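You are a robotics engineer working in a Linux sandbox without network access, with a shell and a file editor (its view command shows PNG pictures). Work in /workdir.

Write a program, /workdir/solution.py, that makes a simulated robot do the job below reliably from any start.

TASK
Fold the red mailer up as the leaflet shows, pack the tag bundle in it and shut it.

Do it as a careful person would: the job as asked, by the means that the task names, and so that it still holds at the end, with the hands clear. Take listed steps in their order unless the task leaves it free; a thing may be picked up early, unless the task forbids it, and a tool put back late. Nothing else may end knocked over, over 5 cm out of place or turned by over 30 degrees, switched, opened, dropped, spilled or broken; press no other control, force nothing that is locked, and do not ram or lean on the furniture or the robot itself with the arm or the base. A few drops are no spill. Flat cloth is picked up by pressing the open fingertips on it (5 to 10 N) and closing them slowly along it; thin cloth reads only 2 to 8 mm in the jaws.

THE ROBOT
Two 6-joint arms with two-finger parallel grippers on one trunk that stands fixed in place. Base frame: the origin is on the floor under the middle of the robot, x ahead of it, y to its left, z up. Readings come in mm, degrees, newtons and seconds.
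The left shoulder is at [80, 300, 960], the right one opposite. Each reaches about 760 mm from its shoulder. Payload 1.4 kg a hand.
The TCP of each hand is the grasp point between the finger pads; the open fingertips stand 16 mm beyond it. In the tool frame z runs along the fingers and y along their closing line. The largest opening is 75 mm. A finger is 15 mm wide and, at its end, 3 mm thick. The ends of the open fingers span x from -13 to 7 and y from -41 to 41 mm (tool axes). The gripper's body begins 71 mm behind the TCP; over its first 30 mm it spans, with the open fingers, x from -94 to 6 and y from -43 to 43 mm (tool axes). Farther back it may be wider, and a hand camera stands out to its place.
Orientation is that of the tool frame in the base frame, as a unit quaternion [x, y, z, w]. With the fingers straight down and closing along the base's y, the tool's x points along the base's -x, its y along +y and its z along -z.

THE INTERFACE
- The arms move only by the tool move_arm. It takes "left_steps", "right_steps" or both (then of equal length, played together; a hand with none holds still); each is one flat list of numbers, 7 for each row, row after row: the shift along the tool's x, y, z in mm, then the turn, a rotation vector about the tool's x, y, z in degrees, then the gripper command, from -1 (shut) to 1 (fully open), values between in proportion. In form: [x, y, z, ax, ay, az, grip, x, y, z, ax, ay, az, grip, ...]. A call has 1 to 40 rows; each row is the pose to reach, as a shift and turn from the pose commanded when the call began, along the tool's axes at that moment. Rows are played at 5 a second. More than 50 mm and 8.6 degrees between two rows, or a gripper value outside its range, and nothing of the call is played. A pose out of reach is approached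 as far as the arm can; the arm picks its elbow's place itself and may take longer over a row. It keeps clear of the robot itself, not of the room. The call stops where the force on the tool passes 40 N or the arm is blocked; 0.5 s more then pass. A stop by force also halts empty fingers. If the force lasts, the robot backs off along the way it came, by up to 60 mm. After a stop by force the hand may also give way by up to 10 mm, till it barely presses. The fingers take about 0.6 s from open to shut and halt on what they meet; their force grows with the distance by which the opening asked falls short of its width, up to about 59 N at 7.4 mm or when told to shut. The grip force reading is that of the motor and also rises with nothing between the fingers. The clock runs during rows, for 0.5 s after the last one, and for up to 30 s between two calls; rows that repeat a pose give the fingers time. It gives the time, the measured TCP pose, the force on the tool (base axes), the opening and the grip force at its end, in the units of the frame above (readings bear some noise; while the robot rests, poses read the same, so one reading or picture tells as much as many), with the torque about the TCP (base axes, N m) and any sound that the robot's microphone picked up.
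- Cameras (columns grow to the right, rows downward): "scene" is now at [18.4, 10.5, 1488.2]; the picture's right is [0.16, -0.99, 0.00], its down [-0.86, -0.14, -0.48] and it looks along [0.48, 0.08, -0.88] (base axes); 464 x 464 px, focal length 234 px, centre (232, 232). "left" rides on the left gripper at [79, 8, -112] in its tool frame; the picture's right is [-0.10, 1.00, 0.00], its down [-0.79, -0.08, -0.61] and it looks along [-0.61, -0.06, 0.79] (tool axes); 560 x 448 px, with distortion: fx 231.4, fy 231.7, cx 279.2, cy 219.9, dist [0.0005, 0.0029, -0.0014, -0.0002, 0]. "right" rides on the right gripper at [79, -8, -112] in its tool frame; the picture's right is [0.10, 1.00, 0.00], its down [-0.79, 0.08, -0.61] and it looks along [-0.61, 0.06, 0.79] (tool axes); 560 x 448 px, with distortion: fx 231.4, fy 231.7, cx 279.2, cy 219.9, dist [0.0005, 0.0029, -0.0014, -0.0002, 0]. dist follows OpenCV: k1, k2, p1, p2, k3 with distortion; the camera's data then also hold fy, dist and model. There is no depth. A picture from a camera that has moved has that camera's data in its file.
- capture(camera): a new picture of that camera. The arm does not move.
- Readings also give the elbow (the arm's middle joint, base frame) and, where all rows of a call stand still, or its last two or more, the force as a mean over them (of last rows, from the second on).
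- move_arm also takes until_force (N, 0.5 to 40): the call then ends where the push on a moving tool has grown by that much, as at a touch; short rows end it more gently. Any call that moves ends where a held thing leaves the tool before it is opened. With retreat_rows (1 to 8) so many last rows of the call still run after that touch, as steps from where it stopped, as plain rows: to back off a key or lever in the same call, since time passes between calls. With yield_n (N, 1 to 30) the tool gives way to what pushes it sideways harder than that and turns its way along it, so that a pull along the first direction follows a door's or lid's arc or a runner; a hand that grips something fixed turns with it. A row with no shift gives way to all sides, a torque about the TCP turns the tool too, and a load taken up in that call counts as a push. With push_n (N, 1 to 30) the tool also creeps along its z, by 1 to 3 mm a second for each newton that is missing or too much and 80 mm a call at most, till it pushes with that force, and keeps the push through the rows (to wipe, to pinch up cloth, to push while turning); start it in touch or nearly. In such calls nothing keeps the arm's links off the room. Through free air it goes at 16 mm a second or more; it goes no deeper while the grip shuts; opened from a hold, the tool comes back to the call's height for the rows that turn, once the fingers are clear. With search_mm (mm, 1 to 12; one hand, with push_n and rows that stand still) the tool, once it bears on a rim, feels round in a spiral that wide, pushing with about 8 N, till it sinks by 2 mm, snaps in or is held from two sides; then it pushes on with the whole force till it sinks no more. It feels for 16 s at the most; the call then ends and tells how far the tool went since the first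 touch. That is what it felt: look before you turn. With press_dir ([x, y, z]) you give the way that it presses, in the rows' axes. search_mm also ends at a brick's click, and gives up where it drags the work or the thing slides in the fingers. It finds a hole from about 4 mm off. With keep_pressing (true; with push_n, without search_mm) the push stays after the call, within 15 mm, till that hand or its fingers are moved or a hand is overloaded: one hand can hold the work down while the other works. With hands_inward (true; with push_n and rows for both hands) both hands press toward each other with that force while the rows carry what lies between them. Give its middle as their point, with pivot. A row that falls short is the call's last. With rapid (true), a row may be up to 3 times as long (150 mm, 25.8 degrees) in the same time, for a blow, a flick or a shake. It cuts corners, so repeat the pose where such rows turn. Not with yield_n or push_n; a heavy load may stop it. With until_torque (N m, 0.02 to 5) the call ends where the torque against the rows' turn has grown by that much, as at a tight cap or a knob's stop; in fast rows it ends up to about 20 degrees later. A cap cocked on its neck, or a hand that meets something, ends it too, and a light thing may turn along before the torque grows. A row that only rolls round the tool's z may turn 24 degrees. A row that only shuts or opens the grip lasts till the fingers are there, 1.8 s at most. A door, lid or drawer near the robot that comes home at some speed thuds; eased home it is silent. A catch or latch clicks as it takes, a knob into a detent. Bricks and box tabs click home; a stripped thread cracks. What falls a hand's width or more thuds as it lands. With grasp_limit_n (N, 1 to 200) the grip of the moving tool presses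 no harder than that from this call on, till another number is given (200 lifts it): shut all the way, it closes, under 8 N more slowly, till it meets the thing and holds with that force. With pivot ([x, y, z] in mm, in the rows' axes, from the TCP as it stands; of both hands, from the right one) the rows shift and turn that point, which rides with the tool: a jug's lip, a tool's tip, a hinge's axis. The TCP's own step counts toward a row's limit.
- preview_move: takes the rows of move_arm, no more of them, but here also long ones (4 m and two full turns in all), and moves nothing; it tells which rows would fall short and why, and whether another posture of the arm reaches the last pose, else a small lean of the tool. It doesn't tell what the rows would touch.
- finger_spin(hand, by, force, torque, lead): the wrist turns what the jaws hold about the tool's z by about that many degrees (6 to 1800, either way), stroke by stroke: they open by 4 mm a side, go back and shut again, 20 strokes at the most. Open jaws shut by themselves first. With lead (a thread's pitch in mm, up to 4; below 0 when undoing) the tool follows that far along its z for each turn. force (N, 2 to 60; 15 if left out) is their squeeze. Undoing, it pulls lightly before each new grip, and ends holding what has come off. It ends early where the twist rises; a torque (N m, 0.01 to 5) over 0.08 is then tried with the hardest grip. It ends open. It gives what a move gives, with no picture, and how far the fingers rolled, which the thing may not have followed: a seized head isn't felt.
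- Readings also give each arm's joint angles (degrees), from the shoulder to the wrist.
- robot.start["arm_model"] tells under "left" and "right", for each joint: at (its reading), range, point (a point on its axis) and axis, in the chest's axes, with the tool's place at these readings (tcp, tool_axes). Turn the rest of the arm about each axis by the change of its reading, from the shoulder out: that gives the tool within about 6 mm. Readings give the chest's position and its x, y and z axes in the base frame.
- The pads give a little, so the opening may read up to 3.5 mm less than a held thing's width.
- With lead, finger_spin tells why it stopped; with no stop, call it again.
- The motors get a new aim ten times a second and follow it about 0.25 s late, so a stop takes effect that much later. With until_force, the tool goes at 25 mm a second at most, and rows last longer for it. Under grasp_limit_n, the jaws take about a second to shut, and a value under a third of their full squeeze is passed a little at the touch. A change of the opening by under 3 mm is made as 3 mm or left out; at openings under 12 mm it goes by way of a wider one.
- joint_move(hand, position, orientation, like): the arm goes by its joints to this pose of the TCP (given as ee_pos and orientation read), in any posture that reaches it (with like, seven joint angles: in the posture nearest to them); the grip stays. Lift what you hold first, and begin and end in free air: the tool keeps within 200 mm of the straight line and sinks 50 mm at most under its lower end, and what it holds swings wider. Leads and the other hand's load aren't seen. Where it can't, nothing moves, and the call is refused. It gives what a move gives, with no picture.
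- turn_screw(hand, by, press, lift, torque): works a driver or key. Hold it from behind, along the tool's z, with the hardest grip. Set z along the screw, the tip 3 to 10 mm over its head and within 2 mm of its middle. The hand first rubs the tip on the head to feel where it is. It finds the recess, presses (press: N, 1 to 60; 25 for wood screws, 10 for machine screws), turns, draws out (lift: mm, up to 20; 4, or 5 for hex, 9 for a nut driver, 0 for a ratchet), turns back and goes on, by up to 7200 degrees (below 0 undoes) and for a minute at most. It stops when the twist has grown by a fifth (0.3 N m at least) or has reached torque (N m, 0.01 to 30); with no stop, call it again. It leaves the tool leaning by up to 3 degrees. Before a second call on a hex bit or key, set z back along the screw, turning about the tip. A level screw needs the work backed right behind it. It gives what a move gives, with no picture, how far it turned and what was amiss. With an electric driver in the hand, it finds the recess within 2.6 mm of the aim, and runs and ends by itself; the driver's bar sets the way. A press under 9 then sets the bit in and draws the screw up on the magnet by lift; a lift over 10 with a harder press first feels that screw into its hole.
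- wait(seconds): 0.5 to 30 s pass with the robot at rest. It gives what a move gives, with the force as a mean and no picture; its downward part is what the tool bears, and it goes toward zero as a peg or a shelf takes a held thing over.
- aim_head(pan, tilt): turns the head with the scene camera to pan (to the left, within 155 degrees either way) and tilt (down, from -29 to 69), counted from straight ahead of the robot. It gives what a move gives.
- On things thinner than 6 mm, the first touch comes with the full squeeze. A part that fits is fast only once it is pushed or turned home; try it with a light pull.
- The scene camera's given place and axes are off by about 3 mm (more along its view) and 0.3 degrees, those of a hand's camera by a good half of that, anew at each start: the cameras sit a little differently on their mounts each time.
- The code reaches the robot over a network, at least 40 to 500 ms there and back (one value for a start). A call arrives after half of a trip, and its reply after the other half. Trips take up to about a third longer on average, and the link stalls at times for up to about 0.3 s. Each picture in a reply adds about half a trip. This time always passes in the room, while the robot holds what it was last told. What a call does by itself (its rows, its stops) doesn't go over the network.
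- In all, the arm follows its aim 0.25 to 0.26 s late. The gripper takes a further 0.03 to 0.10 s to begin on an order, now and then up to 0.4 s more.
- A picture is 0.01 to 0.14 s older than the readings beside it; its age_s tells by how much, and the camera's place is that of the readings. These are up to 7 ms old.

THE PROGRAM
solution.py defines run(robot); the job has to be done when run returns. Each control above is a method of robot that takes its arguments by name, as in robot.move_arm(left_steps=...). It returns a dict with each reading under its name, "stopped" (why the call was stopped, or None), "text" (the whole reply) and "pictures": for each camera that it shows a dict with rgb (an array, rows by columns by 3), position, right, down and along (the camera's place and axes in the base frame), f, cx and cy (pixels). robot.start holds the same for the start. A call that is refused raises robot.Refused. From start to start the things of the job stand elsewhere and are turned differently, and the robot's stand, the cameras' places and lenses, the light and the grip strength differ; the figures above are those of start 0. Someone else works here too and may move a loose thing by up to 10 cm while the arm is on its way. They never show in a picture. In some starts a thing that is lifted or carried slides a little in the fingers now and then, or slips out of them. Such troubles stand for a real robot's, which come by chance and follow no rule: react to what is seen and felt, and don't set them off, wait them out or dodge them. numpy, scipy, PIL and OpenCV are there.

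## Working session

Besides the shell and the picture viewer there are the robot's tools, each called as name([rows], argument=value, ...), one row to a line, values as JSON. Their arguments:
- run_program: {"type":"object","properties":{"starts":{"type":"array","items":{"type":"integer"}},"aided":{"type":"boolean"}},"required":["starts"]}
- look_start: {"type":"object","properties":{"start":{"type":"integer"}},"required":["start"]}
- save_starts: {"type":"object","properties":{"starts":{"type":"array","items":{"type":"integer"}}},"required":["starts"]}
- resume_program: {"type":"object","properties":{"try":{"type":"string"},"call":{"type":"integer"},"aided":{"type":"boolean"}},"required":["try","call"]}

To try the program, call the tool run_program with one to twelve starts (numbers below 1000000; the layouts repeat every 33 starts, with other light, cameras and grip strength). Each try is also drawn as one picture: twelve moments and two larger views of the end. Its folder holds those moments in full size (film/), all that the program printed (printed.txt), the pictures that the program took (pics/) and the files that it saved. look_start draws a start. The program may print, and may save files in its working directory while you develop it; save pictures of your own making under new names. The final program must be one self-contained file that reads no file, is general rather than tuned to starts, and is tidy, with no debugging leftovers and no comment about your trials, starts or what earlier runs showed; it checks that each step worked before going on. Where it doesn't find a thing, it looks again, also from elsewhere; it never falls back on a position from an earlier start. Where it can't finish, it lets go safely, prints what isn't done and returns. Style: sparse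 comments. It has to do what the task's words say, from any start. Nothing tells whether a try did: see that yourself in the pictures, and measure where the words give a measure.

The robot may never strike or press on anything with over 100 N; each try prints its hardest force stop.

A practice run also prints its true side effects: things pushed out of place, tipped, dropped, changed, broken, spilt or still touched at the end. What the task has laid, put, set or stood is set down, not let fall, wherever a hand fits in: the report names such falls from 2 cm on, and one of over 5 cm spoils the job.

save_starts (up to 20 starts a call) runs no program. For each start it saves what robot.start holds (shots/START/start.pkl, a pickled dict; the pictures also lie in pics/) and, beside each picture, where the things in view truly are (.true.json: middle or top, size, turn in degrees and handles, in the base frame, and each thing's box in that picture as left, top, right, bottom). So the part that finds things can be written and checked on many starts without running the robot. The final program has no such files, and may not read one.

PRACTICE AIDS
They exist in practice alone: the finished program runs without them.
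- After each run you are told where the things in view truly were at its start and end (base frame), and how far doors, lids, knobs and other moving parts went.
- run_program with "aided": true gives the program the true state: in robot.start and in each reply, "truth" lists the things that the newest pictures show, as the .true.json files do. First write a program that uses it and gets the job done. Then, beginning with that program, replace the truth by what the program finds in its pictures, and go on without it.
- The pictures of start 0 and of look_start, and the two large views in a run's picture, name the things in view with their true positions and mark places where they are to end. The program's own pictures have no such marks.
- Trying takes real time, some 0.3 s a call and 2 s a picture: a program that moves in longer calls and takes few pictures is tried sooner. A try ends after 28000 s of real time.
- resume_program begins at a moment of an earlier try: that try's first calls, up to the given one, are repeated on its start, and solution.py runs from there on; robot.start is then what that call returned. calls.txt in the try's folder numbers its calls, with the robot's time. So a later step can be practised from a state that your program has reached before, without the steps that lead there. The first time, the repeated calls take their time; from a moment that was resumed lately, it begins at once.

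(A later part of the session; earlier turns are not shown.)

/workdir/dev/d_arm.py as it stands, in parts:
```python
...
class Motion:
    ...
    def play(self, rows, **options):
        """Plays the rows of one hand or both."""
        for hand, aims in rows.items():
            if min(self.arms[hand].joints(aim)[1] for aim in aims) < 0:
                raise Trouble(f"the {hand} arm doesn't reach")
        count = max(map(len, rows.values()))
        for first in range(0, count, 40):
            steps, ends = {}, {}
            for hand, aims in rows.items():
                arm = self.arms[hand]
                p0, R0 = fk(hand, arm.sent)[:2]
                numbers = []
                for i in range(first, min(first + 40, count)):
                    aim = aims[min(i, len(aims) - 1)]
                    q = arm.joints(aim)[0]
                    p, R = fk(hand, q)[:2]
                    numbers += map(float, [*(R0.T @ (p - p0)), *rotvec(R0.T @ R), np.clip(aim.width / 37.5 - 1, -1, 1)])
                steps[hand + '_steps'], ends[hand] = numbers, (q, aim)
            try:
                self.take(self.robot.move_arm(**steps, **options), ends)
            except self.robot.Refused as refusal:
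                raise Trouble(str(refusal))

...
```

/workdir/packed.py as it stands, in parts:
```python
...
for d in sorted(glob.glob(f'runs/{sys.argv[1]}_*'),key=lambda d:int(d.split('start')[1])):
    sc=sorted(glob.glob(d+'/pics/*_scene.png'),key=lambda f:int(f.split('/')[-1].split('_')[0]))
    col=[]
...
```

View /workdir/v/b.png

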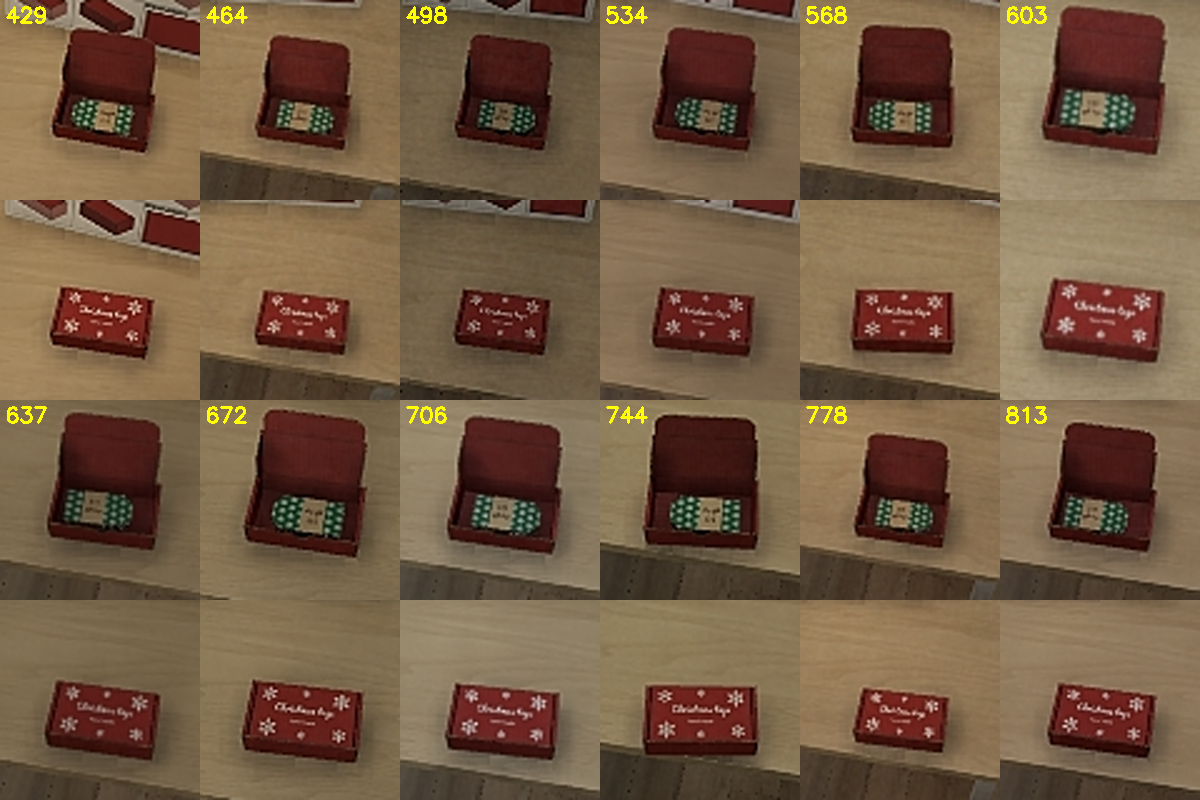

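```bash
cd /workdir; ls runs/117_start813/pics/*.png | xargs -n1 basename | sed 's/.png//' | awk -F_ '$1>300 && $1<385' | tr '\n' ' '; echo; awk '$1>=300 && $1<=345' runs/117_start813/calls.txt | sed 's/move_arm/m/; s/capture/c/; s/ s / /' | tr '\n' ';'
```

```text
310_scene 311_scene 313_right 318_scene 319_scene 321_right 329_scene 331_right 336_scene 338_right 342_scene 343_right 348_scene 349_scene 351_scene 352_left 354_scene 355_left 363_scene 364_left 365_right 371_scene 372_left 373_right 377_scene 379_scene 380_right 382_scene 383_right 
300 544.1 m;301 545.1 m;302 546.2 m;303 548.9 m;304 552.3 m;305 552.5 c;306 557.5 m;307 557.7 c;308 559.4 m;309 565.7 m;310 568.0 m;311 572.8 m;312 573.0 c;313 578.0 m;314 578.2 c;315 580.0 m;316 583.7 m;317 586.4 m;318 586.6 c;319 586.9 c;320 590.2 m;321 592.1 m;322 594.8 m;323 600.5 m;324 600.8 c;325 601.1 c;326 604.7 m;327 604.9 c;328 605.2 c;329 607.8 m;330 608.1 c;331 608.4 c;332 613.4 m;333 618.6 m;334 624.1 m;335 630.8 wait;336 633.5 m;337 634.8 m;338 637.6 m;339 637.8 c;340 638.1 c;341 638.5 c;342 640.4 m;343 641.6 m;344 644.8 m;345 649.5 wait;
```

```bash
cd /workdir; python3 sheet.py 117_start813 319_scene 321_right 329_scene 331_right 336_scene 338_right -c 3 -s 0.8
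```

```text
(no output)
```

View /workdir/v/a.png

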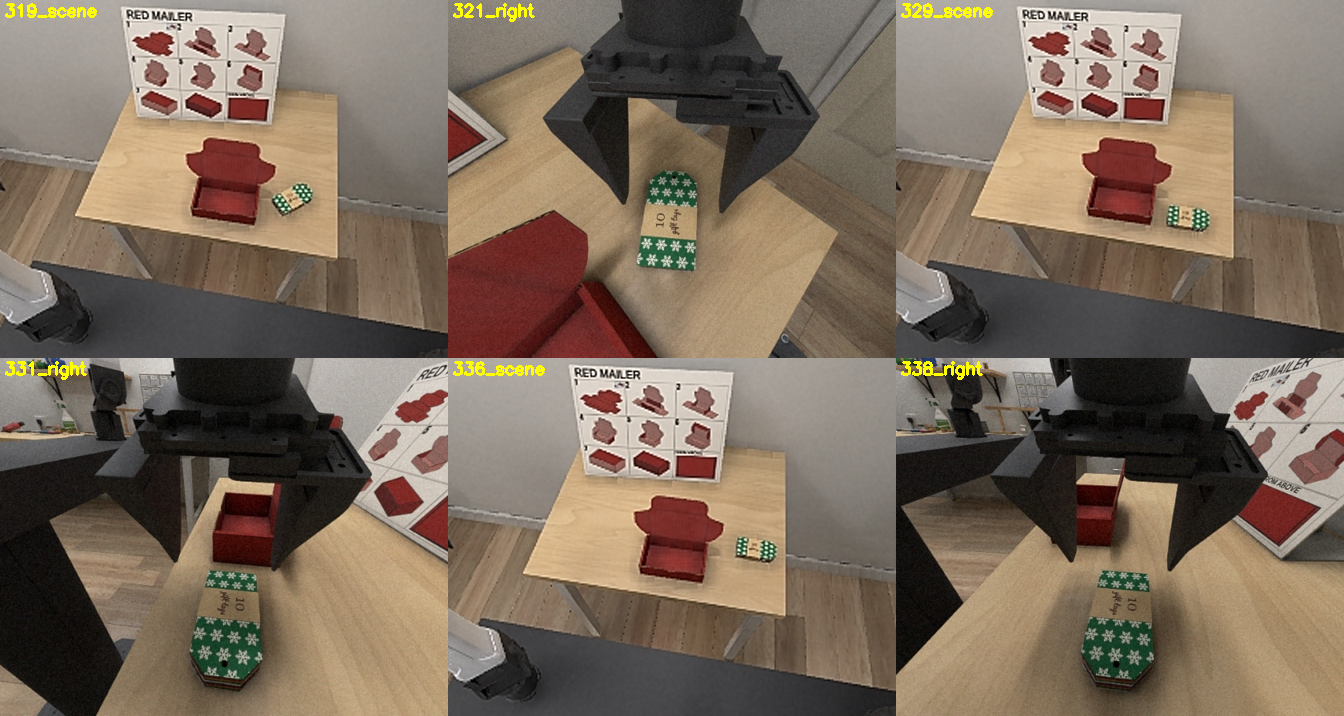

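```bash
cd /workdir
cmp solution.py v/final_116.py && echo same
```

```text
same
```

run_program(starts=[847,881,915,951,985,1019,1053,1087,1121,52417,308266,771903])

```text
start 847: the program ran to its end; ended at 835 s after 432 calls; force stops 0; side effects: none; picture: runs/118_start847/film.png
truly, at the start (base frame, mm): red mailer middle [501.0, 202.0, 741.0], turned -86.0 degrees; tag bundle middle [656.0, 15.0, 751.0], turned -73.0 degrees; red mailer inside top [505.0, 202.0, 742.0], turned -86.0 degrees; red mailer left front ear middle [427.0, 295.0, 741.0], turned to -0.0 degrees (shut 90.0, open 0.0); red mailer front wall middle [432.0, 198.0, 741.0], turned to 0.0 degrees (shut 90.0, open 0.0); red mailer left outer wall middle [495.0, 306.0, 741.0], turned to -0.0 degrees (shut 90.0, open 0.0); red mailer left wall top middle [493.0, 332.0, 741.0], turned to -0.0 degrees (shut 90.0, open 0.0); red mailer right front ear middle [440.0, 100.0, 741.0], turned to -0.0 degrees (shut 90.0, open 0.0); red mailer left inner wall middle [491.0, 357.0, 741.0], turned to 0.0 degrees (shut 90.0, open 0.0); red mailer right outer wall middle [508.0, 98.0, 741.0], turned to -0.0 degrees (shut 90.0, open 0.0); red mailer left back ear middle [563.0, 304.0, 741.0], turned to 0.0 degrees (shut 90.0, open 0.0); red mailer back wall middle [571.0, 207.0, 741.0], turned to -0.0 degrees (shut 90.0, open 0.0); red mailer right wall top middle [510.0, 72.0, 741.0], turned to -0.0 degrees (shut 90.0, open 0.0); red mailer right inner wall middle [511.0, 47.0, 741.0], turned to 0.0 degrees (shut 90.0, open 0.0); red mailer right back ear middle [575.0, 109.0, 741.0], turned to 0.0 degrees (shut 90.0, open 0.0); red mailer left lid wing middle [635.0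, 300.0, 741.0], turned to 0.0 degrees (shut 90.0, open 0.0)
truly, at the end (base frame, mm): red mailer inside top [424.0, 100.0, 742.0], turned -86.0 degrees; red mailer left wall top middle [415.0, 179.0, 788.0], turned to 92.2 degrees (shut 90.0, open 0.0); red mailer left outer wall middle [414.0, 181.0, 765.0], turned to 89.4 degrees (shut 90.0, open 0.0); red mailer left inner wall middle [415.0, 176.0, 765.0], turned to 86.9 degrees (shut 90.0, open 0.0); red mailer left lid wing middle [414.0, 173.0, 769.0], turned to 89.7 degrees (shut 90.0, open 0.0)
truly, parts that move: red mailer left front ear turns from 90 (shut) to 0 (open) degrees: -0 at the start, -1.1 to 96.6 on the way, 89.4 at the end; red mailer front wall turns from 90 (shut) to 0 (open) degrees: 0 at the start, 0 to 89.9 on the way, 89.1 at the end; red mailer left outer wall turns from 90 (shut) to 0 (open) degrees: -0 at the start, -0.1 to 90.6 on the way, 89.4 at the end; red mailer left wall top turns from 90 (shut) to 0 (open) degrees: -0 at the start, -0 to 102.1 on the way, 92.2 at the end; red mailer right front ear turns from 90 (shut) to 0 (open) degrees: -0 at the start, -1.1 to 90.2 on the way, 90 at the end; red mailer left inner wall turns from 90 (shut) to 0 (open) degrees: 0 at the start, 0 to 112.6 on the way, 86.9 at the end; red mailer right outer wall turns from 90 (shut) to 0 (open) degrees: -0 at the start, -1.9 to 90.6 on the way, 89.4 at the end; red mailer left back ear turns from 90 (shut) to 0 (open) degrees: 0 at the start, -3.9 to 92.5 on the way, 89.4 at the end
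The mailer is packed and shut.

start 881: the program ran to its end; ended at 837 s after 432 calls; force stops 0; side effects: none; picture: runs/118_start881/film.png
truly, at the start (base frame, mm): red mailer middle [500.0, 230.0, 741.0], turned -139.0 degrees; tag bundle middle [678.0, -84.0, 751.0], turned 133.0 degrees; red mailer inside top [502.0, 227.0, 742.0], turned -139.0 degrees; red mailer right front ear middle [381.0, 217.0, 741.0], turned to -0.0 degrees (shut 90.0, open 0.0); red mailer right wall top middle [401.0, 144.0, 741.0], turned to -0.0 degrees (shut 90.0, open 0.0); red mailer right inner wall middle [382.0, 128.0, 741.0], turned to -0.0 degrees (shut 90.0, open 0.0); red mailer right outer wall middle [421.0, 161.0, 741.0], turned to -0.0 degrees (shut 90.0, open 0.0); red mailer front wall middle [454.0, 282.0, 741.0], turned to 0.0 degrees (shut 90.0, open 0.0); red mailer right back ear middle [470.0, 114.0, 741.0], turned to 0.0 degrees (shut 90.0, open 0.0); red mailer back wall middle [545.0, 177.0, 741.0], turned to -0.0 degrees (shut 90.0, open 0.0); red mailer left outer wall middle [579.0, 298.0, 741.0], turned to -0.0 degrees (shut 90.0, open 0.0); red mailer right lid wing middle [523.0, 66.0, 741.0], turned to 0.0 degrees (shut 90.0, open 0.0); red mailer left wall top middle [598.0, 315.0, 741.0], turned to -0.0 degrees (shut 90.0, open 0.0); red mailer lid middle [590.0, 125.0, 741.0], turned to -0.0 degrees (shut 90.0, open 0.0); red mailer left back ear middle [618.0, 243.0, 741.0], turned to 0.0 degrees (shut 90.0, open 0.0); red mailer left inner wall middle [617.0, 331.0, 741.0], turned to 0.0 degrees (shut 90.0, open 0.0)
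truly, at the end (base frame, mm): red mailer inside top [421.0, 75.0, 742.0], turned -86.0 degrees; red mailer left wall top middle [411.0, 154.0, 788.0], turned to 92.3 degrees (shut 90.0, open 0.0); red mailer left outer wall middle [411.0, 156.0, 765.0], turned to 89.4 degrees (shut 90.0, open 0.0); red mailer left inner wall middle [412.0, 151.0, 765.0], turned to 86.8 degrees (shut 90.0, open 0.0); red mailer left lid wing middle [411.0, 147.0, 769.0], turned to 92.7 degrees (shut 90.0, open 0.0)
truly, parts that move: red mailer right front ear turns from 90 (shut) to 0 (open) degrees: -0 at the start, -1.2 to 90.3 on the way, 89.7 at the end; red mailer right wall top turns from 90 (shut) to 0 (open) degrees: -0 at the start, -0 to 97.1 on the way, 93.1 at the end; red mailer right inner wall turns from 90 (shut) to 0 (open) degrees: -0 at the start, -0 to 113.6 on the way, 86.1 at the end; red mailer right outer wall turns from 90 (shut) to 0 (open) degrees: -0 at the start, -4.1 to 90.6 on the way, 89.4 at the end; red mailer front wall turns from 90 (shut) to 0 (open) degrees: 0 at the start, 0 to 91.7 on the way, 89.3 at the end; red mailer right back ear turns from 90 (shut) to 0 (open) degrees: 0 at the start, -2.8 to 90.9 on the way, 90.2 at the end; red mailer back wall turns from 90 (shut) to 0 (open) degrees: -0 at the start, -0 to 139.5 on the way, 91.1 at the end; red mailer left outer wall turns from 90 (shut) to 0 (open) degrees: -0 at the start, -0.1 to 90.6 on the way, 89.4 at the end
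The mailer is packed and shut.

start 915: the program ran to its end; ended at 687 s after 377 calls; force stops 0; side effects: none; picture: runs/118_start915/film.png
truly, at the start (base frame, mm): red mailer middle [335.0, 23.0, 741.0], turned -57.0 degrees; tag bundle middle [492.0, -140.0, 751.0], turned -151.0 degrees; red mailer inside top [339.0, 25.0, 742.0], turned -57.0 degrees; red mailer right front ear middle [333.0, -96.0, 741.0], turned to -0.0 degrees (shut 90.0, open 0.0); red mailer right inner wall middle [421.0, -107.0, 741.0], turned to 0.0 degrees (shut 90.0, open 0.0); red mailer right wall top middle [407.0, -86.0, 741.0], turned to -0.0 degrees (shut 90.0, open 0.0); red mailer right outer wall middle [393.0, -64.0, 741.0], turned to -0.0 degrees (shut 90.0, open 0.0); red mailer front wall middle [278.0, -15.0, 741.0], turned to 0.0 degrees (shut 90.0, open 0.0); red mailer right back ear middle [446.0, -22.0, 741.0], turned to 0.0 degrees (shut 90.0, open 0.0); red mailer left back ear middle [338.0, 142.0, 741.0], turned to 0.0 degrees (shut 90.0, open 0.0); red mailer left wall top middle [263.0, 131.0, 741.0], turned to -0.0 degrees (shut 90.0, open 0.0); red mailer left outer wall middle [278.0, 110.0, 741.0], turned to -0.0 degrees (shut 90.0, open 0.0); red mailer left inner wall middle [250.0, 152.0, 741.0], turned to -0.0 degrees (shut 90.0, open 0.0); red mailer left lid wing middle [402.0, 174.0, 741.0], turned to 0.0 degrees (shut 90.0, open 0.0); red mailer left front ear middle [225.0, 67.0, 741.0], turned to -0.0 degrees (shut 90.0, open 0.0); red mailer back wall middle [393.0, 61.0, 741.0], turned to -0.0 degrees (shut 90.0, open 0.0)
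truly, at the end (base frame, mm): red mailer inside top [409.0, 74.0, 742.0], turned -89.0 degrees; red mailer left wall top middle [404.0, 153.0, 788.0], turned to 91.9 degrees (shut 90.0, open 0.0); red mailer left outer wall middle [403.0, 155.0, 765.0], turned to 89.4 degrees (shut 90.0, open 0.0); red mailer left lid wing middle [403.0, 146.0, 769.0], turned to 90.9 degrees (shut 90.0, open 0.0)
truly, parts that move: red mailer right front ear turns from 90 (shut) to 0 (open) degrees: -0 at the start, -0 to 91.5 on the way, 90.1 at the end; red mailer right inner wall turns from 90 (shut) to 0 (open) degrees: 0 at the start, 0 to 110.7 on the way, 86.7 at the end; red mailer right wall top turns from 90 (shut) to 0 (open) degrees: -0 at the start, -0 to 103.3 on the way, 92.4 at the end; red mailer right outer wall turns from 90 (shut) to 0 (open) degrees: -0 at the start, -3.8 to 90.6 on the way, 89.4 at the end; red mailer front wall turns from 90 (shut) to 0 (open) degrees: 0 at the start, 0 to 89.9 on the way, 89.3 at the end; red mailer right back ear turns from 90 (shut) to 0 (open) degrees: 0 at the start, -3.4 to 90.1 on the way, 89.7 at the end; red mailer left back ear turns from 90 (shut) to 0 (open) degrees: 0 at the start, -3.4 to 93.3 on the way, 89.4 at the end; red mailer left wall top turns from 90 (shut) to 0 (open) degrees: -0 at the start, -0 to 102.8 on the way, 91.9 at the end
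The mailer is packed and shut.

start 951: the program ran to its end; ended at 537 s after 299 calls; force stops 0; side effects: none; picture: runs/118_start951/film.png
truly, at the start (base frame, mm): red mailer middle [359.0, 238.0, 741.0], turned -46.0 degrees; tag bundle middle [430.0, -114.0, 751.0], turned 21.0 degrees; red mailer inside top [362.0, 241.0, 742.0], turned -46.0 degrees; red mailer left lid wing middle [398.0, 399.0, 741.0], turned to 0.0 degrees (shut 90.0, open 0.0); red mailer left back ear middle [341.0, 356.0, 741.0], turned to 0.0 degrees (shut 90.0, open 0.0); red mailer left outer wall middle [287.0, 314.0, 741.0], turned to -0.0 degrees (shut 90.0, open 0.0); red mailer lid middle [459.0, 333.0, 741.0], turned to -0.0 degrees (shut 90.0, open 0.0); red mailer back wall middle [409.0, 286.0, 741.0], turned to -0.0 degrees (shut 90.0, open 0.0); red mailer left wall top middle [269.0, 332.0, 741.0], turned to -0.0 degrees (shut 90.0, open 0.0); red mailer left inner wall middle [252.0, 351.0, 741.0], turned to -0.0 degrees (shut 90.0, open 0.0); red mailer tuck flap middle [506.0, 378.0, 741.0], turned to -0.0 degrees (shut 90.0, open 0.0); red mailer right front ear middle [378.0, 121.0, 741.0], turned to -0.0 degrees (shut 90.0, open 0.0); red mailer left front ear middle [243.0, 262.0, 741.0], turned to -0.0 degrees (shut 90.0, open 0.0); red mailer front wall middle [309.0, 190.0, 741.0], turned to 0.0 degrees (shut 90.0, open 0.0); red mailer right lid wing middle [522.0, 270.0, 741.0], turned to 0.0 degrees (shut 90.0, open 0.0); red mailer right back ear middle [476.0, 214.0, 741.0], turned to 0.0 degrees (shut 90.0, open 0.0)
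truly, at the end (base frame, mm): red mailer middle [410.0, 76.0, 741.0], turned -90.0 degrees; tag bundle middle [394.0, -99.0, 751.0], turned 89.0 degrees; red mailer inside top [414.0, 76.0, 742.0], turned -90.0 degrees; red mailer left lid wing middle [464.0, 165.0, 834.0], turned to 0.1 degrees (shut 90.0, open 0.0); red mailer left wall top middle [410.0, 154.0, 788.0], turned to 86.8 degrees (shut 90.0, open 0.0); red mailer left front ear middle [383.0, 154.0, 763.0], turned to 89.4 degrees (shut 90.0, open 0.0); red mailer left outer wall middle [410.0, 157.0, 765.0], turned to 89.4 degrees (shut 90.0, open 0.0); red mailer left inner wall middle [410.0, 152.0, 765.0], turned to 92.3 degrees (shut 90.0, open 0.0)
truly, parts that move: red mailer left lid wing turns from 90 (shut) to 0 (open) degrees: 0 at the start, 0 to 0.1 on the way, 0.1 at the end; red mailer left back ear turns from 90 (shut) to 0 (open) degrees: 0 at the start, -4.2 to 91.2 on the way, 89.4 at the end; red mailer left outer wall turns from 90 (shut) to 0 (open) degrees: -0 at the start, -0 to 90.6 on the way, 89.4 at the end; red mailer lid turns from 90 (shut) to 0 (open) degrees: -0 at the start, -44.8 to 61.4 on the way, -7.7 at the end; red mailer back wall turns from 90 (shut) to 0 (open) degrees: -0 at the start, -0 to 140.4 on the way, 89.2 at the end; red mailer left wall top turns from 90 (shut) to 0 (open) degrees: -0 at the start, -0 to 103.1 on the way, 86.8 at the end; red mailer left inner wall turns from 90 (shut) to 0 (open) degrees: -0 at the start, -0 to 110.7 on the way, 92.3 at the end; red mailer tuck flap turns from 90 (shut) to 0 (open) degrees: -0 at the start, -0 to 5.1 on the way, 1.1 at the end
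Trouble: the right arm doesn't reach into the box
Trouble: the right arm doesn't reach into the box
Trouble: the right arm doesn't reach into the box
Trouble: the right arm doesn't reach into the box
Not done: packing the tag bundle, right wing, left wing, shutting the lid

start 985: the program ran to its end; ended at 803 s after 388 calls; force stops 0; side effects: none; picture: runs/118_start985/film.png
truly, at the start (base frame, mm): red mailer middle [471.0, 118.0, 741.0], turned -132.0 degrees; tag bundle middle [630.0, -123.0, 751.0], turned -115.0 degrees; red mailer inside top [474.0, 116.0, 742.0], turned -132.0 degrees; red mailer right front ear middle [355.0, 91.0, 741.0], turned to -0.0 degrees (shut 90.0, open 0.0); red mailer front wall middle [419.0, 165.0, 741.0], turned to 0.0 degrees (shut 90.0, open 0.0); red mailer right outer wall middle [401.0, 41.0, 741.0], turned to -0.0 degrees (shut 90.0, open 0.0); red mailer right wall top middle [383.0, 22.0, 741.0], turned to -0.0 degrees (shut 90.0, open 0.0); red mailer right inner wall middle [367.0, 3.0, 741.0], turned to 0.0 degrees (shut 90.0, open 0.0); red mailer right back ear middle [456.0, 0.0, 741.0], turned to 0.0 degrees (shut 90.0, open 0.0); red mailer left front ear middle [486.0, 237.0, 741.0], turned to -0.0 degrees (shut 90.0, open 0.0); red mailer back wall middle [522.0, 72.0, 741.0], turned to -0.0 degrees (shut 90.0, open 0.0); red mailer left outer wall middle [540.0, 196.0, 741.0], turned to -0.0 degrees (shut 90.0, open 0.0); red mailer left wall top middle [558.0, 215.0, 741.0], turned to -0.0 degrees (shut 90.0, open 0.0); red mailer right lid wing middle [514.0, -41.0, 741.0], turned to 0.0 degrees (shut 90.0, open 0.0); red mailer left back ear middle [586.0, 146.0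, 741.0], turned to 0.0 degrees (shut 90.0, open 0.0); red mailer left inner wall middle [575.0, 234.0, 741.0], turned to 0.0 degrees (shut 90.0, open 0.0)
truly, at the end (base frame, mm): red mailer inside top [407.0, 72.0, 742.0], turned -87.0 degrees; red mailer left wall top middle [398.0, 151.0, 788.0], turned to 93.1 degrees (shut 90.0, open 0.0); red mailer left outer wall middle [398.0, 153.0, 765.0], turned to 89.4 degrees (shut 90.0, open 0.0); red mailer left inner wall middle [398.0, 148.0, 765.0], turned to 86.0 degrees (shut 90.0, open 0.0)
truly, parts that move: red mailer right front ear turns from 90 (shut) to 0 (open) degrees: -0 at the start, -1.4 to 90.2 on the way, 90 at the end; red mailer front wall turns from 90 (shut) to 0 (open) degrees: 0 at the start, 0 to 92.5 on the way, 89.1 at the end; red mailer right outer wall turns from 90 (shut) to 0 (open) degrees: -0 at the start, -3.1 to 90.6 on the way, 89.4 at the end; red mailer right wall top turns from 90 (shut) to 0 (open) degrees: -0 at the start, -0 to 103.1 on the way, 92.8 at the end; red mailer right inner wall turns from 90 (shut) to 0 (open) degrees: 0 at the start, 0 to 110.6 on the way, 86.3 at the end; red mailer right back ear turns from 90 (shut) to 0 (open) degrees: 0 at the start, -4.9 to 90.3 on the way, 90.2 at the end; red mailer left front ear turns from 90 (shut) to 0 (open) degrees: -0 at the start, -1.4 to 95.3 on the way, 89.4 at the end; red mailer back wall turns from 90 (shut) to 0 (open) degrees: -0 at the start, -0 to 140.6 on the way, 91.4 at the end
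The mailer is packed and shut.

start 1019: the program ran to its end; ended at 249 s after 150 calls; force stops 1, the hardest at 40 N; side effects: tag mailer on the floor; picture: runs/118_start1019/film.png
truly, at the start (base frame, mm): red mailer middle [463.0, 235.0, 741.0], turned 177.0 degrees; tag bundle middle [509.0, -85.0, 751.0], turned 156.0 degrees; red mailer inside top [462.0, 231.0, 742.0], turned 177.0 degrees; red mailer right inner wall middle [307.0, 243.0, 741.0], turned to 0.0 degrees (shut 90.0, open 0.0); red mailer right wall top middle [332.0, 242.0, 741.0], turned to -0.0 degrees (shut 90.0, open 0.0); red mailer right outer wall middle [358.0, 241.0, 741.0], turned to -0.0 degrees (shut 90.0, open 0.0); red mailer right back ear middle [361.0, 173.0, 741.0], turned to 0.0 degrees (shut 90.0, open 0.0); red mailer right front ear middle [368.0, 308.0, 741.0], turned to -0.0 degrees (shut 90.0, open 0.0); red mailer right lid wing middle [366.0, 101.0, 741.0], turned to 0.0 degrees (shut 90.0, open 0.0); red mailer back wall middle [459.0, 166.0, 741.0], turned to -0.0 degrees (shut 90.0, open 0.0); red mailer front wall middle [466.0, 304.0, 741.0], turned to 0.0 degrees (shut 90.0, open 0.0); red mailer lid middle [456.0, 98.0, 741.0], turned to -0.0 degrees (shut 90.0, open 0.0); red mailer tuck flap middle [452.0, 32.0, 741.0], turned to -0.0 degrees (shut 90.0, open 0.0); red mailer left outer wall middle [567.0, 230.0, 741.0], turned to -0.0 degrees (shut 90.0, open 0.0); red mailer left back ear middle [557.0, 163.0, 741.0], turned to 0.0 degrees (shut 90.0, open 0.0); red mailer left front ear middle [564.0, 298.0, 741.0], turned to -0.0 degrees (shut 90.0, open 0.0)
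truly, at the end (base frame, mm): red mailer middle [128.0, 362.0, 21.0], turned 17.0 degrees; tag bundle middle [551.0, -104.0, 751.0], turned -90.0 degrees
truly, parts that move: red mailer right inner wall turns from 90 (shut) to 0 (open) degrees: 0 at the start, 0 to 0.1 on the way, 0.1 at the end; red mailer right wall top turns from 90 (shut) to 0 (open) degrees: -0 at the start, -0.1 to 0.5 on the way, -0.1 at the end; red mailer right outer wall turns from 90 (shut) to 0 (open) degrees: -0 at the start, -0.1 to 0.1 on the way, -0 at the end; red mailer right back ear turns from 90 (shut) to 0 (open) degrees: 0 at the start, 0 to 0.1 on the way, 0.1 at the end; red mailer right front ear turns from 90 (shut) to 0 (open) degrees: -0 at the start, -0 to 0.1 on the way, 0 at the end; red mailer right lid wing turns from 90 (shut) to 0 (open) degrees: 0 at the start, 0 to 0.1 on the way, 0.1 at the end; red mailer back wall turns from 90 (shut) to 0 (open) degrees: -0 at the start, -0.9 to -0 on the way, -0.9 at the end; red mailer front wall turns from 90 (shut) to 0 (open) degrees: 0 at the start, 0 to 0.1 on the way, 0.1 at the end
Trouble: the mailer doesn't show as expected
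Trouble: the arm stopped: stopped in row 18 (left hand): the force on the tool passed its limit at 40 N (the readings are from after the stop); the commanded pose is now the measured one
Trouble: the mailer doesn't show
Trouble: the mailer doesn't show
Not done: finding the things, back wall, front wall, left ears, right ears, right side wall, left side wall, packing the tag bundle, right wing, left wing, shutting the lid

start 1053: the program ran to its end; ended at 763 s after 419 calls; force stops 0; side effects: none; picture: runs/118_start1053/film.png
truly, at the start (base frame, mm): red mailer middle [498.0, 155.0, 741.0], turned -83.0 degrees; tag bundle middle [572.0, -93.0, 751.0], turned 93.0 degrees; red mailer inside top [502.0, 155.0, 742.0], turned -83.0 degrees; red mailer front wall middle [430.0, 147.0, 741.0], turned to -0.0 degrees (shut 90.0, open 0.0); red mailer left front ear middle [420.0, 244.0, 741.0], turned to -0.0 degrees (shut 90.0, open 0.0); red mailer right front ear middle [442.0, 50.0, 741.0], turned to -0.0 degrees (shut 90.0, open 0.0); red mailer left outer wall middle [487.0, 259.0, 741.0], turned to -0.0 degrees (shut 90.0, open 0.0); red mailer right outer wall middle [510.0, 51.0, 741.0], turned to -0.0 degrees (shut 90.0, open 0.0); red mailer left inner wall middle [481.0, 309.0, 741.0], turned to 0.0 degrees (shut 90.0, open 0.0); red mailer right wall top middle [513.0, 25.0, 741.0], turned to -0.0 degrees (shut 90.0, open 0.0); red mailer right inner wall middle [516.0, 0.0, 741.0], turned to 0.0 degrees (shut 90.0, open 0.0); red mailer back wall middle [568.0, 163.0, 741.0], turned to -0.0 degrees (shut 90.0, open 0.0); red mailer left back ear middle [555.0, 260.0, 741.0], turned to 0.0 degrees (shut 90.0, open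 0.0); red mailer right back ear middle [577.0, 65.0, 741.0], turned to 0.0 degrees (shut 90.0, open 0.0); red mailer lid middle [635.0, 171.0, 741.0], turned to -0.0 degrees (shut 90.0, open 0.0); red mailer left lid wing middle [627.0, 259.0, 741.0], turned to 0.0 degrees (shut 90.0, open 0.0)
truly, at the end (base frame, mm): red mailer left wall top middle [459.0, 160.0, 788.0], turned to 92.9 degrees (shut 90.0, open 0.0); red mailer left outer wall middle [459.0, 162.0, 765.0], turned to 89.4 degrees (shut 90.0, open 0.0)
truly, parts that move: red mailer front wall turns from 90 (shut) to 0 (open) degrees: -0 at the start, -0 to 92.5 on the way, 89.2 at the end; red mailer left front ear turns from 90 (shut) to 0 (open) degrees: -0 at the start, -1.1 to 96.9 on the way, 89.4 at the end; red mailer right front ear turns from 90 (shut) to 0 (open) degrees: -0 at the start, -1.1 to 90.4 on the way, 90.1 at the end; red mailer left outer wall turns from 90 (shut) to 0 (open) degrees: -0 at the start, -0.2 to 90.6 on the way, 89.4 at the end; red mailer right outer wall turns from 90 (shut) to 0 (open) degrees: -0 at the start, -2.5 to 90.5 on the way, 89.4 at the end; red mailer left inner wall turns from 90 (shut) to 0 (open) degrees: 0 at the start, 0 to 109.7 on the way, 86.2 at the end; red mailer right wall top turns from 90 (shut) to 0 (open) degrees: -0 at the start, -0 to 103.1 on the way, 95.1 at the end; red mailer right inner wall turns from 90 (shut) to 0 (open) degrees: 0 at the start, 0 to 110.3 on the way, 84 at the end
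The mailer is packed and shut.

start 1087: the program ran to its end; ended at 710 s after 375 calls; force stops 0; side effects: none; picture: runs/118_start1087/film.png
truly, at the start (base frame, mm): red mailer middle [425.0, 91.0, 741.0], turned -78.0 degrees; tag bundle middle [543.0, -61.0, 751.0], turned 91.0 degrees; red mailer inside top [429.0, 92.0, 742.0], turned -78.0 degrees; red mailer left front ear middle [339.0, 173.0, 741.0], turned to -0.0 degrees (shut 90.0, open 0.0); red mailer left wall top middle [398.0, 218.0, 741.0], turned to -0.0 degrees (shut 90.0, open 0.0); red mailer left outer wall middle [403.0, 193.0, 741.0], turned to -0.0 degrees (shut 90.0, open 0.0); red mailer left inner wall middle [393.0, 243.0, 741.0], turned to 0.0 degrees (shut 90.0, open 0.0); red mailer front wall middle [358.0, 77.0, 741.0], turned to 0.0 degrees (shut 90.0, open 0.0); red mailer left back ear middle [471.0, 201.0, 741.0], turned to 0.0 degrees (shut 90.0, open 0.0); red mailer right front ear middle [379.0, -19.0, 741.0], turned to -0.0 degrees (shut 90.0, open 0.0); red mailer back wall middle [493.0, 106.0, 741.0], turned to -0.0 degrees (shut 90.0, open 0.0); red mailer right outer wall middle [447.0, -11.0, 741.0], turned to -0.0 degrees (shut 90.0, open 0.0); red mailer left lid wing middle [543.0, 207.0, 741.0], turned to 0.0 degrees (shut 90.0, open 0.0); red mailer right wall top middle [452.0, -36.0, 741.0], turned to -0.0 degrees (shut 90.0, open 0.0); red mailer lid middle [560.0, 120.0, 741.0], turned to -0.0 degrees (shut 90.0, open 0.0); red mailer right back ear middle [512.0, 9.0, 741.0], turned to 0.0 degrees (shut 90.0, open 0.0)
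truly, at the end (base frame, mm): red mailer inside top [404.0, 78.0, 742.0], turned -88.0 degrees; red mailer left wall top middle [397.0, 156.0, 788.0], turned to 92.2 degrees (shut 90.0, open 0.0); red mailer left outer wall middle [397.0, 158.0, 765.0], turned to 89.4 degrees (shut 90.0, open 0.0); red mailer left inner wall middle [397.0, 153.0, 765.0], turned to 86.9 degrees (shut 90.0, open 0.0); red mailer left lid wing middle [397.0, 149.0, 769.0], turned to 92.3 degrees (shut 90.0, open 0.0)
truly, parts that move: red mailer left front ear turns from 90 (shut) to 0 (open) degrees: -0 at the start, -1.3 to 96.6 on the way, 89.4 at the end; red mailer left wall top turns from 90 (shut) to 0 (open) degrees: -0 at the start, -0 to 102.9 on the way, 92.2 at the end; red mailer left outer wall turns from 90 (shut) to 0 (open) degrees: -0 at the start, -0.1 to 90.6 on the way, 89.4 at the end; red mailer left inner wall turns from 90 (shut) to 0 (open) degrees: 0 at the start, 0 to 112.9 on the way, 86.9 at the end; red mailer front wall turns from 90 (shut) to 0 (open) degrees: 0 at the start, 0 to 89.5 on the way, 89.2 at the end; red mailer left back ear turns from 90 (shut) to 0 (open) degrees: 0 at the start, -3.9 to 90.2 on the way, 89.4 at the end; red mailer right front ear turns from 90 (shut) to 0 (open) degrees: -0 at the start, -1.3 to 90.2 on the way, 90 at the end; red mailer back wall turns from 90 (shut) to 0 (open) degrees: -0 at the start, -0 to 140.6 on the way, 91.3 at the end
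The mailer is packed and shut.

start 1121: the program ran to its end; ended at 669 s after 367 calls; force stops 0; side effects: none; picture: runs/118_start1121/film.png
truly, at the start (base frame, mm): red mailer middle [454.0, 115.0, 741.0], turned 7.0 degrees; tag bundle middle [408.0, -133.0, 751.0], turned -107.0 degrees; red mailer inside top [453.0, 119.0, 742.0], turned 7.0 degrees; red mailer left lid wing middle [348.0, 242.0, 741.0], turned to 0.0 degrees (shut 90.0, open 0.0); red mailer left back ear middle [348.0, 170.0, 741.0], turned to 0.0 degrees (shut 90.0, open 0.0); red mailer lid middle [437.0, 252.0, 741.0], turned to -0.0 degrees (shut 90.0, open 0.0); red mailer left front ear middle [365.0, 36.0, 741.0], turned to -0.0 degrees (shut 90.0, open 0.0); red mailer left outer wall middle [350.0, 102.0, 741.0], turned to -0.0 degrees (shut 90.0, open 0.0); red mailer back wall middle [445.0, 184.0, 741.0], turned to -0.0 degrees (shut 90.0, open 0.0); red mailer left wall top middle [325.0, 99.0, 741.0], turned to -0.0 degrees (shut 90.0, open 0.0); red mailer left inner wall middle [300.0, 96.0, 741.0], turned to 0.0 degrees (shut 90.0, open 0.0); red mailer tuck flap middle [429.0, 316.0, 741.0], turned to -0.0 degrees (shut 90.0, open 0.0); red mailer front wall middle [463.0, 46.0, 741.0], turned to 0.0 degrees (shut 90.0, open 0.0); red mailer right lid wing middle [525.0, 264.0, 741.0], turned to 0.0 degrees (shut 90.0, open 0.0); red mailer right back ear middle [543.0, 194.0, 741.0], turned to 0.0 degrees (shut 90.0, open 0.0); red mailer right outer wall middle [558.0, 128.0, 741.0], turned to -0.0 degrees (shut 90.0, open 0.0)
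truly, at the end (base frame, mm): red mailer inside top [396.0, 75.0, 742.0], turned -89.0 degrees; red mailer left wall top middle [390.0, 154.0, 788.0], turned to 93.3 degrees (shut 90.0, open 0.0); red mailer left outer wall middle [390.0, 156.0, 765.0], turned to 89.4 degrees (shut 90.0, open 0.0); red mailer left inner wall middle [390.0, 151.0, 765.0], turned to 85.8 degrees (shut 90.0, open 0.0); red mailer left lid wing middle [390.0, 147.0, 769.0], turned to 91.6 degrees (shut 90.0, open 0.0)
truly, parts that move: red mailer left lid wing turns from 90 (shut) to 0 (open) degrees: 0 at the start, 0 to 159.6 on the way, 91.6 at the end; red mailer left back ear turns from 90 (shut) to 0 (open) degrees: 0 at the start, -3.5 to 90.2 on the way, 89.4 at the end; red mailer lid turns from 90 (shut) to 0 (open) degrees: -0 at the start, -44.3 to 91 on the way, 91 at the end; red mailer left front ear turns from 90 (shut) to 0 (open) degrees: -0 at the start, -1.4 to 95.5 on the way, 89.4 at the end; red mailer left outer wall turns from 90 (shut) to 0 (open) degrees: -0 at the start, -0.1 to 90.6 on the way, 89.4 at the end; red mailer back wall turns from 90 (shut) to 0 (open) degrees: -0 at the start, -0.1 to 139.9 on the way, 91.6 at the end; red mailer left wall top turns from 90 (shut) to 0 (open) degrees: -0 at the start, -0 to 103 on the way, 93.3 at the end; red mailer left inner wall turns from 90 (shut) to 0 (open) degrees: 0 at the start, 0 to 109.9 on the way, 85.8 at the end
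The mailer is packed and shut.

start 52417: the program ran to its end; ended at 874 s after 396 calls; force stops 0; side effects: none; picture: runs/118_start52417/film.png
truly, at the start (base frame, mm): red mailer middle [482.0, 44.0, 741.0], turned -93.0 degrees; tag bundle middle [500.0, -129.0, 753.0], turned -62.0 degrees; red mailer inside top [486.0, 44.0, 742.0], turned -93.0 degrees; red mailer front wall middle [413.0, 48.0, 741.0], turned to -0.0 degrees (shut 90.0, open 0.0); red mailer left front ear middle [419.0, 145.0, 741.0], turned to -0.0 degrees (shut 90.0, open 0.0); red mailer left outer wall middle [487.0, 149.0, 741.0], turned to -0.0 degrees (shut 90.0, open 0.0); red mailer right front ear middle [409.0, -50.0, 741.0], turned to -0.0 degrees (shut 90.0, open 0.0); red mailer left wall top middle [488.0, 174.0, 741.0], turned to -0.0 degrees (shut 90.0, open 0.0); red mailer left inner wall middle [490.0, 200.0, 741.0], turned to -0.0 degrees (shut 90.0, open 0.0); red mailer right inner wall middle [474.0, -111.0, 741.0], turned to 0.0 degrees (shut 90.0, open 0.0); red mailer right wall top middle [475.0, -86.0, 741.0], turned to -0.0 degrees (shut 90.0, open 0.0); red mailer right outer wall middle [477.0, -60.0, 741.0], turned to -0.0 degrees (shut 90.0, open 0.0); red mailer left back ear middle [554.0, 139.0, 741.0], turned to 0.0 degrees (shut 90.0, open 0.0); red mailer back wall middle [551.0, 41.0, 741.0], turned to 0.0 degrees (shut 90.0, open 0.0); red mailer right back ear middle [545.0, -57.0, 741.0], turned to 0.0 degrees (shut 90.0, open 0.0); red mailer lid middle [620.0, 37.0, 741.0], turned to -0.0 degrees (shut 90.0, open 0.0)
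truly, at the end (base frame, mm): red mailer inside top [407.0, 73.0, 742.0], turned -86.0 degrees; red mailer left wall top middle [397.0, 151.0, 788.0], turned to 92.7 degrees (shut 90.0, open 0.0); red mailer left outer wall middle [397.0, 153.0, 765.0], turned to 89.4 degrees (shut 90.0, open 0.0); red mailer left inner wall middle [397.0, 148.0, 765.0], turned to 86.4 degrees (shut 90.0, open 0.0); red mailer left lid wing middle [397.0, 145.0, 769.0], turned to 89.0 degrees (shut 90.0, open 0.0)
truly, parts that move: red mailer front wall turns from 90 (shut) to 0 (open) degrees: -0 at the start, -0 to 91.7 on the way, 89.2 at the end; red mailer left front ear turns from 90 (shut) to 0 (open) degrees: -0 at the start, -1.2 to 94.6 on the way, 89.4 at the end; red mailer left outer wall turns from 90 (shut) to 0 (open) degrees: -0 at the start, -0.2 to 90.6 on the way, 89.4 at the end; red mailer right front ear turns from 90 (shut) to 0 (open) degrees: -0 at the start, -1.2 to 90.3 on the way, 89.8 at the end; red mailer left wall top turns from 90 (shut) to 0 (open) degrees: -0 at the start, -0 to 103.1 on the way, 92.7 at the end; red mailer left inner wall turns from 90 (shut) to 0 (open) degrees: -0 at the start, -0 to 110.4 on the way, 86.4 at the end; red mailer right inner wall turns from 90 (shut) to 0 (open) degrees: 0 at the start, 0 to 111.1 on the way, 84.6 at the end; red mailer right wall top turns from 90 (shut) to 0 (open) degrees: -0 at the start, -0 to 101.2 on the way, 94.5 at the end
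The mailer is packed and shut.

start 308266: the program ran to its end; ended at 731 s after 408 calls; force stops 0; side effects: none; picture: runs/118_start308266/film.png
truly, at the start (base frame, mm): red mailer middle [482.0, 44.0, 741.0], turned -93.0 degrees; tag bundle middle [500.0, -129.0, 753.0], turned -62.0 degrees; red mailer inside top [486.0, 44.0, 742.0], turned -93.0 degrees; red mailer left front ear middle [419.0, 145.0, 741.0], turned to -0.0 degrees (shut 90.0, open 0.0); red mailer front wall middle [413.0, 48.0, 741.0], turned to -0.0 degrees (shut 90.0, open 0.0); red mailer left outer wall middle [487.0, 149.0, 741.0], turned to -0.0 degrees (shut 90.0, open 0.0); red mailer left wall top middle [488.0, 174.0, 741.0], turned to -0.0 degrees (shut 90.0, open 0.0); red mailer left inner wall middle [490.0, 200.0, 741.0], turned to -0.0 degrees (shut 90.0, open 0.0); red mailer right front ear middle [409.0, -50.0, 741.0], turned to -0.0 degrees (shut 90.0, open 0.0); red mailer left back ear middle [554.0, 139.0, 741.0], turned to 0.0 degrees (shut 90.0, open 0.0); red mailer right outer wall middle [477.0, -60.0, 741.0], turned to -0.0 degrees (shut 90.0, open 0.0); red mailer back wall middle [551.0, 41.0, 741.0], turned to 0.0 degrees (shut 90.0, open 0.0); red mailer right wall top middle [475.0, -86.0, 741.0], turned to -0.0 degrees (shut 90.0, open 0.0); red mailer right inner wall middle [474.0, -111.0, 741.0], turned to 0.0 degrees (shut 90.0, open 0.0); red mailer right back ear middle [545.0, -57.0, 741.0], turned to 0.0 degrees (shut 90.0, open 0.0); red mailer left lid wing middle [626.0, 126.0, 741.0], turned to 0.0 degrees (shut 90.0, open 0.0)
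truly, at the end (base frame, mm): red mailer inside top [408.0, 77.0, 742.0], turned -88.0 degrees; red mailer left wall top middle [401.0, 155.0, 788.0], turned to 93.0 degrees (shut 90.0, open 0.0); red mailer left outer wall middle [401.0, 158.0, 765.0], turned to 89.4 degrees (shut 90.0, open 0.0); red mailer left inner wall middle [401.0, 152.0, 765.0], turned to 86.1 degrees (shut 90.0, open 0.0); red mailer left lid wing middle [400.0, 149.0, 769.0], turned to 90.4 degrees (shut 90.0, open 0.0)
truly, parts that move: red mailer left front ear turns from 90 (shut) to 0 (open) degrees: -0 at the start, -1.4 to 96.5 on the way, 89.4 at the end; red mailer front wall turns from 90 (shut) to 0 (open) degrees: -0 at the start, -0 to 92.5 on the way, 89 at the end; red mailer left outer wall turns from 90 (shut) to 0 (open) degrees: -0 at the start, -0.1 to 90.6 on the way, 89.4 at the end; red mailer left wall top turns from 90 (shut) to 0 (open) degrees: -0 at the start, -0 to 101 on the way, 93 at the end; red mailer left inner wall turns from 90 (shut) to 0 (open) degrees: -0 at the start, -0 to 112.8 on the way, 86.1 at the end; red mailer right front ear turns from 90 (shut) to 0 (open) degrees: -0 at the start, -1.4 to 90.3 on the way, 90 at the end; red mailer left back ear turns from 90 (shut) to 0 (open) degrees: 0 at the start, -3.1 to 105.4 on the way, 89.4 at the end; red mailer right outer wall turns from 90 (shut) to 0 (open) degrees: -0 at the start, -3 to 90.5 on the way, 89.4 at the end
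The mailer is packed and shut.

start 771903: the program ran to its end; ended at 950 s after 436 calls; force stops 0; side effects: none; picture: runs/118_start771903/film.png
truly, at the start (base frame, mm): red mailer middle [353.0, 194.0, 741.0], turned -73.0 degrees; tag bundle middle [480.0, -62.0, 751.0], turned -123.0 degrees; red mailer inside top [357.0, 195.0, 742.0], turned -73.0 degrees; red mailer left front ear middle [260.0, 268.0, 741.0], turned to -0.0 degrees (shut 90.0, open 0.0); red mailer left outer wall middle [323.0, 294.0, 741.0], turned to -0.0 degrees (shut 90.0, open 0.0); red mailer left wall top middle [316.0, 319.0, 741.0], turned to -0.0 degrees (shut 90.0, open 0.0); red mailer left inner wall middle [308.0, 343.0, 741.0], turned to 0.0 degrees (shut 90.0, open 0.0); red mailer front wall middle [287.0, 174.0, 741.0], turned to 0.0 degrees (shut 90.0, open 0.0); red mailer left back ear middle [390.0, 307.0, 741.0], turned to 0.0 degrees (shut 90.0, open 0.0); red mailer back wall middle [420.0, 214.0, 741.0], turned to -0.0 degrees (shut 90.0, open 0.0); red mailer left lid wing middle [461.0, 320.0, 741.0], turned to 0.0 degrees (shut 90.0, open 0.0); red mailer right front ear middle [317.0, 81.0, 741.0], turned to -0.0 degrees (shut 90.0, open 0.0); red mailer right outer wall middle [383.0, 94.0, 741.0], turned to -0.0 degrees (shut 90.0, open 0.0); red mailer lid middle [485.0, 234.0, 741.0], turned to -0.0 degrees (shut 90.0, open 0.0); red mailer right back ear middle [446.0, 120.0, 741.0], turned to 0.0 degrees (shut 90.0, open 0.0); red mailer right wall top middle [391.0, 69.0, 741.0], turned to -0.0 degrees (shut 90.0, open 0.0)
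truly, at the end (base frame, mm): red mailer inside top [396.0, 73.0, 742.0], turned -89.0 degrees; red mailer left wall top middle [391.0, 152.0, 788.0], turned to 92.8 degrees (shut 90.0, open 0.0); red mailer left outer wall middle [391.0, 154.0, 765.0], turned to 89.4 degrees (shut 90.0, open 0.0); red mailer left inner wall middle [391.0, 149.0, 765.0], turned to 86.3 degrees (shut 90.0, open 0.0); red mailer left lid wing middle [390.0, 145.0, 769.0], turned to 89.9 degrees (shut 90.0, open 0.0)
truly, parts that move: red mailer left front ear turns from 90 (shut) to 0 (open) degrees: -0 at the start, -0 to 95.3 on the way, 89.4 at the end; red mailer left outer wall turns from 90 (shut) to 0 (open) degrees: -0 at the start, -0.1 to 90.6 on the way, 89.4 at the end; red mailer left wall top turns from 90 (shut) to 0 (open) degrees: -0 at the start, -0 to 102.6 on the way, 92.8 at the end; red mailer left inner wall turns from 90 (shut) to 0 (open) degrees: 0 at the start, 0 to 111 on the way, 86.3 at the end; red mailer front wall turns from 90 (shut) to 0 (open) degrees: 0 at the start, 0 to 91.6 on the way, 89.2 at the end; red mailer left back ear turns from 90 (shut) to 0 (open) degrees: 0 at the start, -5.2 to 94.4 on the way, 89.4 at the end; red mailer back wall turns from 90 (shut) to 0 (open) degrees: -0 at the start, -0 to 141 on the way, 91.3 at the end; red mailer left lid wing turns from 90 (shut) to 0 (open) degrees: 0 at the start, 0 to 155.6 on the way, 89.9 at the end
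The mailer is packed and shut.
```

```bash
cd /workdir
ls runs/118_start1019/pics/*_scene.png | xargs -n1 basename | sed 's/_scene.png//' | tr '\n' ' '
```

```text
000 003 004 023 024 038 039 043 050 055 062 069 076 081 088 098 099 117 118 121 128 134 140 145 159 161 163 166 168 170 
```

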